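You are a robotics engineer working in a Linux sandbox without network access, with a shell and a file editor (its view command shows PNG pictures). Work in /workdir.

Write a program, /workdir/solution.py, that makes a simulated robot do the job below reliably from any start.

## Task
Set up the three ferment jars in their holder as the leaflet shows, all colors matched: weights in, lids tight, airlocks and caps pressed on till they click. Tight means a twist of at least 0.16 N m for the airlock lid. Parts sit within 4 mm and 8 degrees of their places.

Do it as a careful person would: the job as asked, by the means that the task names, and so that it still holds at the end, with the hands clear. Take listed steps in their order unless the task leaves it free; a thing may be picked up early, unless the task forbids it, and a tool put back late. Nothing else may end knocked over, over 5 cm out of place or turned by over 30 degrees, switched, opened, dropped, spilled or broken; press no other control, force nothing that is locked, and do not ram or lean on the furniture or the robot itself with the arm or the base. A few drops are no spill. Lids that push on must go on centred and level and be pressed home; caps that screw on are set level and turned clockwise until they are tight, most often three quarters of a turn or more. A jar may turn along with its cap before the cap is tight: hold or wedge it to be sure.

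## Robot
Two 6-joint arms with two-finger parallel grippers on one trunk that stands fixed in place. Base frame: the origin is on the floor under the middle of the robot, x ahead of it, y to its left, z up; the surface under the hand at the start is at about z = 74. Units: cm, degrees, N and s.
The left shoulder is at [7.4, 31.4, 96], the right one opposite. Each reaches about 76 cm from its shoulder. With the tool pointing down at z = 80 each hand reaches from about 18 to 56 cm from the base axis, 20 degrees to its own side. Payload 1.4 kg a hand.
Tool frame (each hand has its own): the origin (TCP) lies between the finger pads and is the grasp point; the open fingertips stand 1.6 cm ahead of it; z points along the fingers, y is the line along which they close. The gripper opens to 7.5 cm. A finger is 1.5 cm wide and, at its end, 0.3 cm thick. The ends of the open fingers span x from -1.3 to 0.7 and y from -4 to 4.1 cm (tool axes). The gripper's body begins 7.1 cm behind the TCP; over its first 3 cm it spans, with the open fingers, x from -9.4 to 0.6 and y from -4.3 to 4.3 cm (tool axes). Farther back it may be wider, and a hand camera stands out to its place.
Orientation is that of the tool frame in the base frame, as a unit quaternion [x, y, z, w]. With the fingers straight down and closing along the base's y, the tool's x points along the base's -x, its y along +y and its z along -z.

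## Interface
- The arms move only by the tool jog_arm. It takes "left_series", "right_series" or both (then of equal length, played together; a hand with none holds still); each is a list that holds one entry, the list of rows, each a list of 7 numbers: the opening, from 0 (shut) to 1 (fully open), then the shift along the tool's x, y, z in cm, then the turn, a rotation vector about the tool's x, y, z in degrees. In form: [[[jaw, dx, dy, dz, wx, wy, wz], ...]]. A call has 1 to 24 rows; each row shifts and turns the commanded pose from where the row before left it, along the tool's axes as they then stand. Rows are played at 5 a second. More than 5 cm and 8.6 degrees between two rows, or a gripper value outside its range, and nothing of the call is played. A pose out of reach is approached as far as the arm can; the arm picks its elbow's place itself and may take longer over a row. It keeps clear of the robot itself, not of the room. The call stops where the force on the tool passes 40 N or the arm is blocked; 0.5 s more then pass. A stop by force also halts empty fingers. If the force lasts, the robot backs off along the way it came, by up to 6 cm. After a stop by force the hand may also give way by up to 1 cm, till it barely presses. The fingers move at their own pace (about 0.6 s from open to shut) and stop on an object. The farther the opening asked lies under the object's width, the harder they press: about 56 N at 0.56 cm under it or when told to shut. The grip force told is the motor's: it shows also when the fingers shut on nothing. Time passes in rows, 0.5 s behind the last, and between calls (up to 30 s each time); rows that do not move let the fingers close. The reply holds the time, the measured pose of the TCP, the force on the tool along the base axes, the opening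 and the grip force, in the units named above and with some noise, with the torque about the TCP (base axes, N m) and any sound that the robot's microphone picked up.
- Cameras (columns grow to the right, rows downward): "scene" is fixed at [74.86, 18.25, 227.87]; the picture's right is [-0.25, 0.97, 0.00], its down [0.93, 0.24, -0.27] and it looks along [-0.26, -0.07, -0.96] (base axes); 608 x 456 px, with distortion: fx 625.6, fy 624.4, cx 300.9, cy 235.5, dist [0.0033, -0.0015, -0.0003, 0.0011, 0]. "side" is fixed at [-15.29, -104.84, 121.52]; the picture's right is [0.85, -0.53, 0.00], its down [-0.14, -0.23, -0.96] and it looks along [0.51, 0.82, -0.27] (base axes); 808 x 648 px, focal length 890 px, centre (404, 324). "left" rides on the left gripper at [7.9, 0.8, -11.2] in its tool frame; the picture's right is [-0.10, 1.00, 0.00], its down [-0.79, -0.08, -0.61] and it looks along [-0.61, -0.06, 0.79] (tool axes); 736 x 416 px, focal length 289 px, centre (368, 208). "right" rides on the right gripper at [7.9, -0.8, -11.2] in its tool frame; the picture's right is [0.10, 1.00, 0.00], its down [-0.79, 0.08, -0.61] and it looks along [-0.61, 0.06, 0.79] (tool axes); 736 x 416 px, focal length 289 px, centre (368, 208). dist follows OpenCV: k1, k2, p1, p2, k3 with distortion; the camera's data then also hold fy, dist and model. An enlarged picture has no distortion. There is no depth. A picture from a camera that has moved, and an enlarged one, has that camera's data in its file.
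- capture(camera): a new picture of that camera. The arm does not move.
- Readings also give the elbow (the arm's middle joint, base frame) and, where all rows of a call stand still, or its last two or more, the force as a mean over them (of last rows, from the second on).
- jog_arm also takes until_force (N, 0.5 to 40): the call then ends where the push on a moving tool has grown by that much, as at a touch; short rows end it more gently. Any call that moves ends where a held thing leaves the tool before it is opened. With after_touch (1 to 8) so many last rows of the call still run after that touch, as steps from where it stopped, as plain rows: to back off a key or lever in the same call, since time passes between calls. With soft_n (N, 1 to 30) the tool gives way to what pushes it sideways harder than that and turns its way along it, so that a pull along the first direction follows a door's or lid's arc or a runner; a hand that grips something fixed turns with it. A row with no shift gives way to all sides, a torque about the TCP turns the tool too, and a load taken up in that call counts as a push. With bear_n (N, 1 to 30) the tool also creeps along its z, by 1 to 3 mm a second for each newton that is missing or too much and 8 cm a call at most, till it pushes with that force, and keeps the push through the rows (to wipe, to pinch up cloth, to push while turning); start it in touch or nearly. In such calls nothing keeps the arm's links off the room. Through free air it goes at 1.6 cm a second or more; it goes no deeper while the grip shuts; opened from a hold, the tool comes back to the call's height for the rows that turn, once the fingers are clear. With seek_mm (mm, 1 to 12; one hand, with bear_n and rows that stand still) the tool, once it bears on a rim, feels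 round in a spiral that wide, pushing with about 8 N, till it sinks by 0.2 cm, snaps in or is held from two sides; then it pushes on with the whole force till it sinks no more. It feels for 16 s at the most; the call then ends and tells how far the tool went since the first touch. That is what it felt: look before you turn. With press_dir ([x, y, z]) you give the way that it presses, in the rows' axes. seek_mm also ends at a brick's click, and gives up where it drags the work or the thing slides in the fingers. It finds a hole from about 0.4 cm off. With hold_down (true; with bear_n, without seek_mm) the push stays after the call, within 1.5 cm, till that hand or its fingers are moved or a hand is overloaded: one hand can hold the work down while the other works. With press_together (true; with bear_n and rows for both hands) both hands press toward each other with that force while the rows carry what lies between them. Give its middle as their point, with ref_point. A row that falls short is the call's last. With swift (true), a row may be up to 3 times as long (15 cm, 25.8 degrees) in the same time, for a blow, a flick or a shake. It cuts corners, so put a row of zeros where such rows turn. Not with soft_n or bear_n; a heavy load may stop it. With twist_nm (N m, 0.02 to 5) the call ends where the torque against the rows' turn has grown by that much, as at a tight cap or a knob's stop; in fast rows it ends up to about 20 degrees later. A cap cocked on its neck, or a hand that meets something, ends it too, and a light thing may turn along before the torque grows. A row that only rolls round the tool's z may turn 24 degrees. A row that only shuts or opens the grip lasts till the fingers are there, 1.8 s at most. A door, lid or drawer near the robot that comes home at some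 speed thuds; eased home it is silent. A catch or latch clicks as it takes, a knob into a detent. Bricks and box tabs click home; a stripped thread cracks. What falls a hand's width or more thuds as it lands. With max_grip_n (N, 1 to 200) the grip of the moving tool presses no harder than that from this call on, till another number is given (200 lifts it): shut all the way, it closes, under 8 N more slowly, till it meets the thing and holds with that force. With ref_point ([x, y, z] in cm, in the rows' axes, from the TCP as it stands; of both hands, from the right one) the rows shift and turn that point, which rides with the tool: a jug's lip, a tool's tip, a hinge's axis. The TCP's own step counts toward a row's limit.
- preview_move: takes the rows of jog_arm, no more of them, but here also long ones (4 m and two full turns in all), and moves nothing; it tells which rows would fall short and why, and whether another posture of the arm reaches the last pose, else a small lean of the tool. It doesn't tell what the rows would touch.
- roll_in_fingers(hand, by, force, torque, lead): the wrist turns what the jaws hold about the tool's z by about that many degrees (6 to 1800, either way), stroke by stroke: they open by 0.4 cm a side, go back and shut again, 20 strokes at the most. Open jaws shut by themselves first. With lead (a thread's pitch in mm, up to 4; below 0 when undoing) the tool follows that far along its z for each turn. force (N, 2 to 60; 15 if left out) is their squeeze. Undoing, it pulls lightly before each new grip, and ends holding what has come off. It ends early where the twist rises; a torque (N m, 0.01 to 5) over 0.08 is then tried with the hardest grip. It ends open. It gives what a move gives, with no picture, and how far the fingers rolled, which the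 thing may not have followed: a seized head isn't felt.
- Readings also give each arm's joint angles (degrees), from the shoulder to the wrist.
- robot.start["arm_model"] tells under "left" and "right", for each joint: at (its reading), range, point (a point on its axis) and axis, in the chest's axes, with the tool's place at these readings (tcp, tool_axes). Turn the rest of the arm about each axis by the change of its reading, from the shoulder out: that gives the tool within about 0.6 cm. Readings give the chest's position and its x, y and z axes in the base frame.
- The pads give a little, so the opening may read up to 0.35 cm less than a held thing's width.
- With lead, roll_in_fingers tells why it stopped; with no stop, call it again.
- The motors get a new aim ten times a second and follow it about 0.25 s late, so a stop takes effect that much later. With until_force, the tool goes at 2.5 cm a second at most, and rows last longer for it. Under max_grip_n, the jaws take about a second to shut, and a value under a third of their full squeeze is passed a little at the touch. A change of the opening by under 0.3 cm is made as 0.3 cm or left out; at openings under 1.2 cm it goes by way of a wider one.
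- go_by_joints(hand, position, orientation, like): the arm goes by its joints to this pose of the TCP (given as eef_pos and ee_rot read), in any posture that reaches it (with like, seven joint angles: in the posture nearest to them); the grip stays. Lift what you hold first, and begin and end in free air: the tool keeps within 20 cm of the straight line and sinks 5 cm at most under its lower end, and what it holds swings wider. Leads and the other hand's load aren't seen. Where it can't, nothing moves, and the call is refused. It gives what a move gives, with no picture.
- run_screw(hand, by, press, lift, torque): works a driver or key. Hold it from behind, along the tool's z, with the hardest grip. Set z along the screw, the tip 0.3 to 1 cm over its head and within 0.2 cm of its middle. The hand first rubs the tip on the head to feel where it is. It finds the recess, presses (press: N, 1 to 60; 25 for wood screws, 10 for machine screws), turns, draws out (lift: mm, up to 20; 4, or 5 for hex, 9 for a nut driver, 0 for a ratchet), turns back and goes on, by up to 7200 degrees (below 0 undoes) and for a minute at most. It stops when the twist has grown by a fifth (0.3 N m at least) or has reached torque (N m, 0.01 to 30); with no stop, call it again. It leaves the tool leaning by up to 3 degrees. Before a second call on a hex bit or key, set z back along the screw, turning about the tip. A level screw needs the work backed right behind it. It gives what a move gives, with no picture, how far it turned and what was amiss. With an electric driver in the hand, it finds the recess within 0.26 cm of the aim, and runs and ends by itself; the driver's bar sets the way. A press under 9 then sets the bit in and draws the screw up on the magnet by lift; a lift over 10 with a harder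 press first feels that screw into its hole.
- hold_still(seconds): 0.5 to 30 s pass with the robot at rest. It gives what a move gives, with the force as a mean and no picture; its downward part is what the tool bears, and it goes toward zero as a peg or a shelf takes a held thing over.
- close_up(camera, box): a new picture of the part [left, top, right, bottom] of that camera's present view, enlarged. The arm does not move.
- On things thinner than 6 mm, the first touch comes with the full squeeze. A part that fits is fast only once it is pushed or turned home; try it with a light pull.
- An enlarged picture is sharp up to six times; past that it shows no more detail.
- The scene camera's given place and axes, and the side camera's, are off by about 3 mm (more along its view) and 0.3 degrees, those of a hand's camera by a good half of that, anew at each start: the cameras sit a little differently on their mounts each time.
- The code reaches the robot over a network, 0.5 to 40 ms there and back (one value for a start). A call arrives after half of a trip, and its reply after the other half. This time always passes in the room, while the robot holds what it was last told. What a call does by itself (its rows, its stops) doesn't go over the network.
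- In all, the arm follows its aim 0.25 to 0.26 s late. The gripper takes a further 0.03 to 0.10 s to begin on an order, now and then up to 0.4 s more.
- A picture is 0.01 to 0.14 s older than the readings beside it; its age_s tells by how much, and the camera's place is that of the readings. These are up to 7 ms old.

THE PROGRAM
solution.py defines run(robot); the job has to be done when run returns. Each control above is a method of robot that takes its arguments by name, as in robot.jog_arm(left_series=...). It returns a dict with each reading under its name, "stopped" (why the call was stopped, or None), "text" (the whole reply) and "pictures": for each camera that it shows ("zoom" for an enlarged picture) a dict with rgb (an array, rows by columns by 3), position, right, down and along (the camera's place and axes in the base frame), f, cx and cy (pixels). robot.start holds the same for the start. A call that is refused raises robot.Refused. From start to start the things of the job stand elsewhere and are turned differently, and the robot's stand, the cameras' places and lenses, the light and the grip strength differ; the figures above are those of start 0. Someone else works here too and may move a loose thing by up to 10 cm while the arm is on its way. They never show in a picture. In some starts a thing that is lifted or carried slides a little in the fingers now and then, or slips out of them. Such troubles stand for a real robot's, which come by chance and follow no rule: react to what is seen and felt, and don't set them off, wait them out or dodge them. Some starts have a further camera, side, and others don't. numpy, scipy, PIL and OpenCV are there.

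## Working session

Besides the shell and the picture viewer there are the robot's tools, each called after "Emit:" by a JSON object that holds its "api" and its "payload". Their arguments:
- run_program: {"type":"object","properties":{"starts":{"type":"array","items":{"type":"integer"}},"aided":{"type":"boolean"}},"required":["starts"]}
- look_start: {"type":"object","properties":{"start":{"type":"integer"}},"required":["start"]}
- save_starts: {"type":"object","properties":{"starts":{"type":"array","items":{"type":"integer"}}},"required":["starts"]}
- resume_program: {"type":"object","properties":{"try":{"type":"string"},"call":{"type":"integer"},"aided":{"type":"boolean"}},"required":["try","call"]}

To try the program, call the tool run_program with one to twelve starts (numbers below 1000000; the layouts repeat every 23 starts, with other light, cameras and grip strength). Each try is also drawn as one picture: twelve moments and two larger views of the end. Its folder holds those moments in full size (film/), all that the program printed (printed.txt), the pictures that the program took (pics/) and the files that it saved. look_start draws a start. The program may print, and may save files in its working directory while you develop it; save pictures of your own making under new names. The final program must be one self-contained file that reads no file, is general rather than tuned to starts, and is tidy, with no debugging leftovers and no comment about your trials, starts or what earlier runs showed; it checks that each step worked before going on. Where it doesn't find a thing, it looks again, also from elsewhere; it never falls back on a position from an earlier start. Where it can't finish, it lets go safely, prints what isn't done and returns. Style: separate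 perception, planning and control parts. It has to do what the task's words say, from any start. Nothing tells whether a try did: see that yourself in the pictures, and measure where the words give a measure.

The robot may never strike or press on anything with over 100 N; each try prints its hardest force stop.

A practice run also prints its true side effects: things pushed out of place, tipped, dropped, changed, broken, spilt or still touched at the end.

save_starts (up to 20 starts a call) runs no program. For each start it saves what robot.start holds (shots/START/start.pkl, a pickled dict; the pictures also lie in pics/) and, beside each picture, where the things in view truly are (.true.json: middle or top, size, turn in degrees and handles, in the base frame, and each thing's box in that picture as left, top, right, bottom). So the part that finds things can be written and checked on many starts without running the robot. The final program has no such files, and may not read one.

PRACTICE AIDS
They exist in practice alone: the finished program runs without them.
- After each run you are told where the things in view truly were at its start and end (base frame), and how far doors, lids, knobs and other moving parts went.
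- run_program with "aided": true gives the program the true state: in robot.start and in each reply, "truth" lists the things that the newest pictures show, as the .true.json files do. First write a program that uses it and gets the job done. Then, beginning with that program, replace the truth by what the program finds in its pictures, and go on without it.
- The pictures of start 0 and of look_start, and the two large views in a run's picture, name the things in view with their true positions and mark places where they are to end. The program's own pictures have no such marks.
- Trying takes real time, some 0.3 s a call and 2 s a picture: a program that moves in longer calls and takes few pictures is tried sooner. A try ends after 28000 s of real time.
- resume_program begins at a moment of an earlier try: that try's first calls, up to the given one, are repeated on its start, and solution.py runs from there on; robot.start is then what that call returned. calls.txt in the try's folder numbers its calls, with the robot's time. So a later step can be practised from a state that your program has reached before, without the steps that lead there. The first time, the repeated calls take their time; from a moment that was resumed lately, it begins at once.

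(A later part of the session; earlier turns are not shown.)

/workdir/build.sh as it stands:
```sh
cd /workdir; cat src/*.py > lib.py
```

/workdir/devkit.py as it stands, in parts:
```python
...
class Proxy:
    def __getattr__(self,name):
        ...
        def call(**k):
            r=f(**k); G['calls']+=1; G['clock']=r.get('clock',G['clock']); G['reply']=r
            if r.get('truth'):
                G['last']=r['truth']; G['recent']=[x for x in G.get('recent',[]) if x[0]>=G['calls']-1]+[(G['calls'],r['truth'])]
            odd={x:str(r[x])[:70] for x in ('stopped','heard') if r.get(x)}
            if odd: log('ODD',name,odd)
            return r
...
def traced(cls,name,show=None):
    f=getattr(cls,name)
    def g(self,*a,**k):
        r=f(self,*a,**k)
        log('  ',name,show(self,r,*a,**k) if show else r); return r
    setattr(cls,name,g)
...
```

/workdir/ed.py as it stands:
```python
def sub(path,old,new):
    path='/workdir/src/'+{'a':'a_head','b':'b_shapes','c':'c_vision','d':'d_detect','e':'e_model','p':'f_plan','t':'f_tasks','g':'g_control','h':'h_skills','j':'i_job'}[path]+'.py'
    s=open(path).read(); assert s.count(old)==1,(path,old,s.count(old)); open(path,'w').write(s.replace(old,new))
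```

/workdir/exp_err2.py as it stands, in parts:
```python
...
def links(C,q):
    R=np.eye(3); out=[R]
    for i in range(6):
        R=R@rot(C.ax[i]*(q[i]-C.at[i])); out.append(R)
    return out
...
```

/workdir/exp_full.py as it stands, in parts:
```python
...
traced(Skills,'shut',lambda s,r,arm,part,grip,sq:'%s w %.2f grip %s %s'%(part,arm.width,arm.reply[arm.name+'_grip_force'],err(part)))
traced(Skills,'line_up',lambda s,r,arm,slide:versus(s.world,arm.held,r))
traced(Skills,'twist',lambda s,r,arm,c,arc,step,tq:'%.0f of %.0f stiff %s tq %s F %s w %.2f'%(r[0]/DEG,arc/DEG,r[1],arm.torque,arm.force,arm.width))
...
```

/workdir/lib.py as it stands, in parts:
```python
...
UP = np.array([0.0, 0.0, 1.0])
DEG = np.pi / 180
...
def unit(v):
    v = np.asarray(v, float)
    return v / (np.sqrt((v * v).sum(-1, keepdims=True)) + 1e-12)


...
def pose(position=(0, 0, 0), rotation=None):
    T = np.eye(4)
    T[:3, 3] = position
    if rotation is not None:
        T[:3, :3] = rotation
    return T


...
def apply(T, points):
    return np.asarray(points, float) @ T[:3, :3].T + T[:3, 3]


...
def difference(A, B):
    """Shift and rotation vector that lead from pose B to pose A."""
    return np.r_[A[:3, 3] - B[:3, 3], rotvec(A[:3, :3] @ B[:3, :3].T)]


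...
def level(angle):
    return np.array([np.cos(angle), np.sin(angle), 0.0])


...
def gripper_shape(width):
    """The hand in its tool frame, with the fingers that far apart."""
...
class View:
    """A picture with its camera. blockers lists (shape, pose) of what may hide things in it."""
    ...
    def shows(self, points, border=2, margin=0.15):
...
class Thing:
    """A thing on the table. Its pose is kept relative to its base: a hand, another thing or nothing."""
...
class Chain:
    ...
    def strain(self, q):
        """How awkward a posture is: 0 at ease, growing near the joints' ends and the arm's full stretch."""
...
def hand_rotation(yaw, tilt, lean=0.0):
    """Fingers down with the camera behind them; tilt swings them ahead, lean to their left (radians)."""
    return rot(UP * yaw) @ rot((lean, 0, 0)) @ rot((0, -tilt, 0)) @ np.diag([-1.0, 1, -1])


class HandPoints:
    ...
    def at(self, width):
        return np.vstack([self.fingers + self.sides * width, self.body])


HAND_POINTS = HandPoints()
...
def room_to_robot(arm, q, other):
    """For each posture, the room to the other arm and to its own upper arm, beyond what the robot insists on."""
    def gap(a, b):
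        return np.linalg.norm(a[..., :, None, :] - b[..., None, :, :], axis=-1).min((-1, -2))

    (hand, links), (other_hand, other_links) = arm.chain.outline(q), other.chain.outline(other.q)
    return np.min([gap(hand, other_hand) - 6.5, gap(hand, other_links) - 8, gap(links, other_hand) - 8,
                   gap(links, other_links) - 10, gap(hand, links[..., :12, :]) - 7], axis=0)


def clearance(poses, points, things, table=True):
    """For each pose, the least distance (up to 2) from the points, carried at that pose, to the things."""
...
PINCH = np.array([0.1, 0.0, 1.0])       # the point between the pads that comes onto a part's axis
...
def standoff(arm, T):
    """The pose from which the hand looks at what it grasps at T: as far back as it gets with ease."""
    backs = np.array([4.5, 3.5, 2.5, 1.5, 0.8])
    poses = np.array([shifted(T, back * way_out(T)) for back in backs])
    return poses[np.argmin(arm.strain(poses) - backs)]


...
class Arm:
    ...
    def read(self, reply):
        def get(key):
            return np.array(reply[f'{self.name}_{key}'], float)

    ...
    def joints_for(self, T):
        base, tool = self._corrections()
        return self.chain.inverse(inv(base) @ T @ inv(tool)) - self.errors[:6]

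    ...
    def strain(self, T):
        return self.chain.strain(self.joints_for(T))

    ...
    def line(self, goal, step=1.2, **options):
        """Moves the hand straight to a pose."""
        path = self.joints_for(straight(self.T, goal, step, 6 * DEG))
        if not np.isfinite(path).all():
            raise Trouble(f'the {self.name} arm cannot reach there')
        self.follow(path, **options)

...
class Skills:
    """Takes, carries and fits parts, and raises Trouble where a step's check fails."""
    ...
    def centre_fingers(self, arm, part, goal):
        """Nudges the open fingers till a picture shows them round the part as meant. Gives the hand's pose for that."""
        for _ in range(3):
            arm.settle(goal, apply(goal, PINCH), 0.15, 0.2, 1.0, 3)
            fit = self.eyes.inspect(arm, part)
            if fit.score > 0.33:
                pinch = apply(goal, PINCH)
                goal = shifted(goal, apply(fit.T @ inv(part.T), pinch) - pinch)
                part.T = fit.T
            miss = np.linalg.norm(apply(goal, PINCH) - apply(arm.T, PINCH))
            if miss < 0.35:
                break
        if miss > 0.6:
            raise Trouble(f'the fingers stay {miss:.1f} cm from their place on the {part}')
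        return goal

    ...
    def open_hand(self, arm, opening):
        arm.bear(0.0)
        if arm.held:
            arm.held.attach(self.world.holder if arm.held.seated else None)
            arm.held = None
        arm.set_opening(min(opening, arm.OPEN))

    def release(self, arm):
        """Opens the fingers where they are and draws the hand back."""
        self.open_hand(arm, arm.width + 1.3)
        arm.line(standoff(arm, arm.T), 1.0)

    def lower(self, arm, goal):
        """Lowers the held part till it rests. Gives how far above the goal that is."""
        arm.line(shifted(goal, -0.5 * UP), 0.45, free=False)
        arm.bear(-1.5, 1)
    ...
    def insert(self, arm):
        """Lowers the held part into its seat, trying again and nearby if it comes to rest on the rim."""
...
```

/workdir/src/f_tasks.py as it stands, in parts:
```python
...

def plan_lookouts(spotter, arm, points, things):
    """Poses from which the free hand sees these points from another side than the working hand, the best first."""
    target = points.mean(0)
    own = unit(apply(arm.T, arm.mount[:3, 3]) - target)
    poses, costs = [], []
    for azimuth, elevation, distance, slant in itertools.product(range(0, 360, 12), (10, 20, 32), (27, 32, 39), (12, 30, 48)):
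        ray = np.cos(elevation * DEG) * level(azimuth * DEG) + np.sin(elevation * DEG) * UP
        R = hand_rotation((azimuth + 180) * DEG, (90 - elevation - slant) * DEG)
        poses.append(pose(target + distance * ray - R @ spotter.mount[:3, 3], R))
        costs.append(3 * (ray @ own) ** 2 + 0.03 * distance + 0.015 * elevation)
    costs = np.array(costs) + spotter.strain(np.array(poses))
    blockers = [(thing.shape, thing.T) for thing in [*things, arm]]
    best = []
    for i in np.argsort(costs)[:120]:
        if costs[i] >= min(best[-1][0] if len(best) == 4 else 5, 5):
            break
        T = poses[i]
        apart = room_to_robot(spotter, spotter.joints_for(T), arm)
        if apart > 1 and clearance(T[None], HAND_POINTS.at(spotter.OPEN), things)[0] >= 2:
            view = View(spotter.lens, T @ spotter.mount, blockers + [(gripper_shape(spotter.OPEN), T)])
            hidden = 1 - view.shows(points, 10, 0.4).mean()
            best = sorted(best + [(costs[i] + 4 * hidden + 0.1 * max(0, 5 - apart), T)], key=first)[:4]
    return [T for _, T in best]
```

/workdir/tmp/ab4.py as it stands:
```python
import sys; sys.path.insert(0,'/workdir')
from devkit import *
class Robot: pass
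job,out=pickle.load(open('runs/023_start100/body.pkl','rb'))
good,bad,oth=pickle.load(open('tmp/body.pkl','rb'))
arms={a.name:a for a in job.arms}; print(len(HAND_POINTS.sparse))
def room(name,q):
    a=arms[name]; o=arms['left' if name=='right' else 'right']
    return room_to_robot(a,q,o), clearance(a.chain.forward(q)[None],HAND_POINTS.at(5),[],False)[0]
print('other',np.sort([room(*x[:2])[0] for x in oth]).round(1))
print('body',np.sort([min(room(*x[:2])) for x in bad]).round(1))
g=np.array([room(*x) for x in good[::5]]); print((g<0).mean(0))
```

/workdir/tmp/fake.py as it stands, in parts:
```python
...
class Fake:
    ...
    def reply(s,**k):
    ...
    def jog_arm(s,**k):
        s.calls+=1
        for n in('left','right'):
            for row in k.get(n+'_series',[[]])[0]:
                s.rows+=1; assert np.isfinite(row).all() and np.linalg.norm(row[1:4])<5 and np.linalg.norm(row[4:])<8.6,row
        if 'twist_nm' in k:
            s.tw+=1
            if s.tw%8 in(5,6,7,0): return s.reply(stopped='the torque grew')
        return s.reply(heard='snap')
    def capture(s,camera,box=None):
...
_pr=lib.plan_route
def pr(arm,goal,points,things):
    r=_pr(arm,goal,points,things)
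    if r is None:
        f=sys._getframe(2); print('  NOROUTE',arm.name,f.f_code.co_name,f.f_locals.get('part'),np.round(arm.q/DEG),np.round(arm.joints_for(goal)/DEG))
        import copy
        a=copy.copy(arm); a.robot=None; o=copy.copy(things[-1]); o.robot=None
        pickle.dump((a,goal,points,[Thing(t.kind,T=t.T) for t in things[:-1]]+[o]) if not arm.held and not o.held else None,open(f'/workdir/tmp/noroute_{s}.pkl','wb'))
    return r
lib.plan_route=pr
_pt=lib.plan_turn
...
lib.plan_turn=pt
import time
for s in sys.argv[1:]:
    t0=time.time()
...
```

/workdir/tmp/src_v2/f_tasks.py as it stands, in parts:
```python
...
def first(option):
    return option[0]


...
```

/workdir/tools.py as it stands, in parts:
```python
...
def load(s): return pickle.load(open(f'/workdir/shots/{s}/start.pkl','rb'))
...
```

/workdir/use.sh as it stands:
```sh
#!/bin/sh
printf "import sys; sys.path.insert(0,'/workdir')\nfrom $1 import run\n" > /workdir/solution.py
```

```bash
cd /workdir; cat > tmp/e2.py <<'EOF'
import sys; sys.path.insert(0,'/workdir')
from ed import sub
sub('p',"gap(hand, links[..., :12, :]) - 7]","gap(hand, links[..., :12, :]) - 8.5]")
sub('h',"""        if miss > 0.6:
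            raise""","""        if miss > 0.6:
            self.back_off(arm)
            raise""")
sub('h',"""        self.open_hand(arm, arm.width + 1.3)
        arm.line(standoff(arm, arm.T), 1.0)
""","""        self.open_hand(arm, arm.width + 1.3)
        self.back_off(arm)

    def back_off(self, arm):
        arm.line(standoff(arm, arm.T), 1.0)
""")
s=open('tmp/fake.py').read()
a=s.index('def pr(arm'); b=s.index('lib.plan_route=pr')
s=s[:a]+'''def pr(arm,other,goal,points,things):
    r=_pr(arm,other,goal,points,things)
    if r is None:
        f=sys._getframe(2); print('  NOROUTE',arm.name,f.f_code.co_name,f.f_locals.get('part'),np.round(arm.q/DEG),np.round(arm.joints_for(goal)/DEG))
    return r
_ps=Skills.post_spotter
def ps(self,arm,part):
    _ps(self,arm,part)
    if not self.spotter: print('  NOSPOTTER',part)
Skills.post_spotter=ps
'''+s[b:]
s=s.replace("return s.reply(heard='snap')","return s.reply(heard='snap' if sys._getframe(2).f_code.co_name=='push' else None)")
open('tmp/fake.py','w').write(s)
s=open('devkit.py').read()
s=s.replace("""            odd={x:str(r[x])[:70] for x in ('stopped','heard') if r.get(x)}
""","""            odd={x:str(r[x])[:110] for x in r if r[x] is not None and not x.startswith(('left_','right_','chest')) and x not in ('text','clock','pictures','truth')}
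""")
open('devkit.py','w').write(s)
s=open('exp_full.py').read()
s=s.replace("traced(Skills,'line_up'","""def cf(s,r,arm,part,goal):
    return '%s shift %s miss %s turn %.1f q %s'%(part,apply(r,PINCH)-apply(goal,PINCH),apply(arm.T,PINCH)-apply(r,PINCH),np.linalg.norm(difference(r,arm.T)[3:])/DEG,np.round(arm.q/DEG))
traced(Skills,'centre_fingers',cf)
traced(Skills,'line_up'""")
open('exp_full.py','w').write(s)
EOF
python tmp/e2.py; sh build.sh; python tmp/ab4.py; (python tmp/fake.py 33 24 25 7t 8t 9t 10t 11t > tmp/f1.txt 2>&1 &); python tmp/fake.py 29 27 12t 13t 14t 15t 16t > tmp/f2.txt 2>&1; cat tmp/f1.txt tmp/f2.txt | cut -c1-200
```

```text
64
other [-5.9 -5.5 -4.9 -4.4 -3.7 -3.6 -3.2 -3.1 -3.1 -2.8 -2.7 -2.6 -2.6 -2.4 -2.3 -2.  -1.9 -1.8 -1.7 -1.3 -1. ]
body [-5.8 -4.8 -4.6 -4.5 -4.5 -4.5 -4.2 -4.  -3.9 -3.9 -3.9 -3.8 -3.7 -3.7 -3.6 -3.6 -3.6 -3.5 -3.5 -3.5 -3.4 -3.4 -3.4 -3.4 -3.4 -3.3 -3.3 -3.1 -3.  -3.  -2.9 -2.8 -2.8 -2.8 -2.7 -2.7 -2.6 -2.6 -2.6
 -2.5 -2.5 -2.5 -2.5 -2.4 -2.4 -2.3 -2.3 -2.2 -2.2 -2.1 -2.  -1.9 -1.8 -1.7 -1.6 -1.5 -1.3 -1.3 -1.2 -1.1 -1.1 -0.9 -0.7 -0.2]
[0.01 0.08]
  turn right 10 180 J3 68;  NOSPOTTER green lid
  turn right 10 180 J3 88;  turn left 10 180 J3 91;All three jars are set up.
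33 513 calls 3016 rows 215 pics sim 860 s cpu 78
  turn left 40 120 J3 67;  turn left 10 180 J3 77;  turn left 10 180 J3 107;All three jars are set up.
24 549 calls 3098 rows 231 pics sim 894 s cpu 74
  turn left 50 100 J3 68;  turn left 35 130 J3 69;  turn left 10 180 J3 76;All three jars are set up.
25 536 calls 2967 rows 225 pics sim 861 s cpu 60
  NOSPOTTER weight
  NOSPOTTER weight
  turn left 30 150 J3 63;  turn left 10 180 J3 82;  turn left 10 180 J3 99;All three jars are set up.
7t 536 calls 3060 rows 221 pics sim 880 s cpu 71
  turn left 55 100 J3 58;  turn left 40 120 J3 66;  turn left 10 180 J3 61;All three jars are set up.
8t 545 calls 3028 rows 231 pics sim 878 s cpu 80
  turn left 50 90 J3 69;  turn left 35 140 J3 67;  turn left 10 180 J3 85;  NOSPOTTER purple airlock
  NOSPOTTER purple airlock
  NOSPOTTER green airlock
  NOSPOTTER green airlock
All three jars are set up.
9t 542 calls 2949 rows 215 pics sim 861 s cpu 70
  turn left 55 90 J3 68;  turn left 40 110 J3 63;  turn left 10 180 J3 58;All three jars are set up.
29 562 calls 3053 rows 237 pics sim 892 s cpu 77
  turn left 55 110 J3 65;  turn left 30 150 J3 63;  turn left 10 180 J3 92;All three jars are set up.
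27 546 calls 3050 rows 231 pics sim 883 s cpu 79
  turn left 55 100 J3 65;  turn left 35 140 J3 69;  turn left 10 180 J3 86;All three jars are set up.
12t 511 calls 2924 rows 219 pics sim 840 s cpu 61
  turn left 50 90 J3 65;  turn left 40 120 J3 65;  turn right 10 180 J3 65;All three jars are set up.
13t 514 calls 2929 rows 225 pics sim 843 s cpu 80
  turn left 50 110 J3 65;  turn left 10 180 J3 58;  turn left 10 180 J3 95;All three jars are set up.
14t 524 calls 3045 rows 219 pics sim 871 s cpu 66
  turn left 40 120 J3 69;  turn left 10 180 J3 80;  turn left 10 180 J3 110;All three jars are set up.
15t 522 calls 3005 rows 219 pics sim 862 s cpu 72
  turn left 40 110 J3 67;  turn left 10 180 J3 70;  turn left 10 180 J3 100;All three jars are set up.
16t 524 calls 2942 rows 219 pics sim 850 s cpu 66
```

```bash
cd /workdir; cat tmp/f1.txt | tail -4 | cut -c1-200; cat > tmp/f3.py <<'EOF'
import sys; sys.path.insert(0,'/workdir')
src=open('/workdir/tmp/fake.py').read()
hook='''
_pl=lib.plan_lookouts
def pl(spotter,arm,points,things):
    r=_pl(spotter,arm,points,things)
    if not r:
        import copy
        def c(a):
            a=copy.copy(a); a.robot=None; a.held=None; return a
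        pickle.dump((c(spotter),c(arm),points,[Thing(t.kind,T=t.T) for t in things]),open(f'/workdir/tmp/nolook_{s}_{R.calls}.pkl','wb'))
    return r
lib.plan_lookouts=pl
'''
exec(src.replace('import time\n',hook+'import time\n'))
EOF
(python tmp/f3.py 33 7t > tmp/f1.txt &) ; python tmp/f3.py 9t 17t; sleep 10; ls tmp/nolook*
```

```text
9t 542 calls 2949 rows 215 pics sim 861 s cpu 70
  NOSPOTTER purple lid
  turn right 10 180 J3 68;  turn right 10 180 J3 88;  turn left 10 180 J3 91;All three jars are set up.
10t 525 calls 3052 rows 215 pics sim 873 s cpu 71
  turn left 50 90 J3 69;  turn left 35 140 J3 67;  turn left 10 180 J3 85;  NOSPOTTER purple airlock
  NOSPOTTER purple airlock
  NOSPOTTER green airlock
  NOSPOTTER green airlock
All three jars are set up.
9t 542 calls 2949 rows 215 pics sim 861 s cpu 117
  turn left 35 150 J3 63;  turn left 10 180 J3 84;  turn left 10 180 J3 106;All three jars are set up.
17t 522 calls 3030 rows 219 pics sim 867 s cpu 67
tmp/nolook_33_216.pkl
tmp/nolook_7t_112.pkl
tmp/nolook_7t_124.pkl
tmp/nolook_9t_427.pkl
tmp/nolook_9t_441.pkl
tmp/nolook_9t_450.pkl
tmp/nolook_9t_467.pkl
```

```bash
cd /workdir; cat > tmp/f4.py <<'EOF'
import sys,glob; sys.path.insert(0,'/workdir')
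from devkit import *
for f in sorted(glob.glob('tmp/nolook*')):
    spotter,arm,points,things=pickle.load(open(f,'rb'))
    target = points.mean(0)
    own = unit(apply(arm.T, arm.mount[:3, 3]) - target)
    poses, costs,par = [], [],[]
    for azimuth, elevation, distance, slant in itertools.product(range(0, 360, 12), (10, 20, 32), (27, 32, 39,47), (12, 30, 48)):
        ray = np.cos(elevation * DEG) * level(azimuth * DEG) + np.sin(elevation * DEG) * UP
        R = hand_rotation((azimuth + 180) * DEG, (90 - elevation - slant) * DEG)
        poses.append(pose(target + distance * ray - R @ spotter.mount[:3, 3], R)); par.append((azimuth, elevation, distance, slant))
        costs.append(3 * (ray @ own) ** 2 + 0.03 * distance + 0.015 * elevation)
    costs = np.array(costs) + spotter.strain(np.array(poses))
    o=np.argsort(costs); o=o[costs[o]<5]; P=np.array(poses)[o]
    ap=room_to_robot(spotter,spotter.joints_for(P),arm); cl=clearance(P,HAND_POINTS.at(7.5),things)
    ok=(ap>1)&(cl>=2)
    print(f,spotter.name,target,len(o),'apart ok',(ap>1).sum(),'clear ok',(cl>=2).sum(),'both',ok.sum(),[(int(k),par[o[k]],round(float(costs[o[k]]),1)) for k in np.flatnonzero(ok)[:3]])
EOF
python tmp/f4.py
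```

```text
tmp/nolook_33_216.pkl left [41.21 -9.74 84.2 ] 345 apart ok 156 clear ok 185 both 99 [(141, (72, 20, 39, 48), 1.6), (144, (108, 20, 32, 12), 1.6), (149, (132, 32, 39, 30), 1.7)]
tmp/nolook_7t_112.pkl right [41.31  6.73 84.2 ] 355 apart ok 138 clear ok 220 both 96 [(127, (288, 20, 39, 48), 1.5), (139, (276, 20, 39, 48), 1.6), (152, (288, 10, 39, 48), 1.6)]
tmp/nolook_7t_124.pkl right [41.31  6.73 84.2 ] 355 apart ok 148 clear ok 220 both 102 [(129, (288, 20, 39, 48), 1.5), (143, (276, 20, 39, 48), 1.6), (155, (276, 32, 39, 30), 1.7)]
tmp/nolook_9t_427.pkl right [54.51 19.16 85.5 ] 201 apart ok 16 clear ok 162 both 8 [(70, (264, 10, 47, 48), 1.9), (71, (240, 10, 47, 48), 1.9), (72, (252, 10, 47, 48), 1.9)]
tmp/nolook_9t_441.pkl right [54.51 19.16 85.5 ] 201 apart ok 17 clear ok 162 both 9 [(66, (264, 10, 47, 48), 2.0), (72, (252, 10, 47, 48), 2.0), (73, (240, 10, 47, 48), 2.0)]
tmp/nolook_9t_450.pkl right [45.19 16.84 85.5 ] 286 apart ok 21 clear ok 202 both 7 [(89, (276, 10, 47, 48), 1.9), (91, (264, 10, 47, 48), 1.9), (108, (252, 10, 47, 48), 2.0)]
tmp/nolook_9t_467.pkl right [45.19 16.84 85.5 ] 285 apart ok 21 clear ok 201 both 8 [(83, (276, 10, 47, 48), 1.9), (89, (264, 10, 47, 48), 2.0), (106, (252, 10, 47, 48), 2.1)]
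```

```bash
cd /workdir; cat > tmp/e3.py <<'EOF'
s=open('/workdir/src/f_tasks.py').read()
a=s.index('def plan_lookouts')
s=s[:a]+'''def plan_lookouts(spotter, arm, points, things):
    """Poses from which the free hand sees these points from another side than the working hand, the best first."""
    target = points.mean(0)
    own = unit(apply(arm.T, arm.mount[:3, 3]) - target)
    poses, costs = [], []
    for azimuth, elevation, distance, slant in itertools.product(range(0, 360, 12), (10, 20, 32), (27, 32, 39, 47), (12, 30, 48)):
        ray = np.cos(elevation * DEG) * level(azimuth * DEG) + np.sin(elevation * DEG) * UP
        R = hand_rotation((azimuth + 180) * DEG, (90 - elevation - slant) * DEG)
        poses.append(pose(target + distance * ray - R @ spotter.mount[:3, 3], R))
        costs.append(3 * (ray @ own) ** 2 + 0.03 * distance + 0.015 * elevation)
    costs = np.array(costs) + spotter.strain(np.array(poses))
    blockers, best = [(thing.shape, thing.T) for thing in [*things, arm]], []
    for i in np.argsort(costs):
        if costs[i] >= min(best[-1][0] if len(best) == 4 else 5, 5):
            break
        T = poses[i]
        apart = room_to_robot(spotter, spotter.joints_for(T), arm)
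        if apart > 0.5 and clearance(T[None], HAND_POINTS.at(spotter.OPEN), things)[0] >= 1.6:
            view = View(spotter.lens, T @ spotter.mount, blockers + [(gripper_shape(spotter.OPEN), T)])
            hidden = 1 - view.shows(points, 10, 0.4).mean()
            best = sorted(best + [(costs[i] + 4 * hidden + 0.1 * max(0, 5 - apart), T)], key=first)[:4]
    return [T for _, T in best]
'''
open('/workdir/src/f_tasks.py','w').write(s)
EOF
python tmp/e3.py; sh build.sh; (python tmp/fake.py 33 7t 18t 19t 20t > tmp/f1.txt 2>&1 &) ; python tmp/fake.py 9t 10t 11t 21t 22t 2>&1 | cut -c1-200; sleep 15; cut -c1-200 tmp/f1.txt; ./use.sh exp_full
```

```text
  turn left 50 90 J3 69;  turn left 35 140 J3 67;  turn left 10 180 J3 85;All three jars are set up.
9t 546 calls 3034 rows 225 pics sim 880 s cpu 72
  turn right 10 180 J3 68;  turn right 10 180 J3 88;  turn left 10 180 J3 91;All three jars are set up.
10t 523 calls 3076 rows 219 pics sim 877 s cpu 84
  turn left 40 130 J3 63;  turn left 10 180 J3 79;  turn left 10 180 J3 105;All three jars are set up.
11t 518 calls 3051 rows 219 pics sim 869 s cpu 53
  turn left 55 80 J3 55;  turn left 45 110 J3 67;  turn left 15 180 J3 59;All three jars are set up.
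21t 537 calls 2969 rows 231 pics sim 862 s cpu 47
  turn left 40 120 J3 66;  turn left 10 180 J3 73;  turn left 10 180 J3 100;All three jars are set up.
22t 515 calls 2936 rows 219 pics sim 845 s cpu 56
  turn right 10 180 J3 68;  turn right 10 180 J3 88;  turn left 10 180 J3 91;All three jars are set up.
33 515 calls 3056 rows 219 pics sim 869 s cpu 89
  turn left 30 150 J3 63;  turn left 10 180 J3 82;  turn left 10 180 J3 99;All three jars are set up.
7t 540 calls 3110 rows 225 pics sim 892 s cpu 73
  turn left 35 140 J3 65;  turn left 10 180 J3 87;  turn left 10 180 J3 115;All three jars are set up.
18t 538 calls 3078 rows 225 pics sim 885 s cpu 53
  turn left 35 130 J3 63;  turn left 30 150 J3 66;  turn left 10 180 J3 59;All three jars are set up.
19t 546 calls 3081 rows 225 pics sim 889 s cpu 56
```

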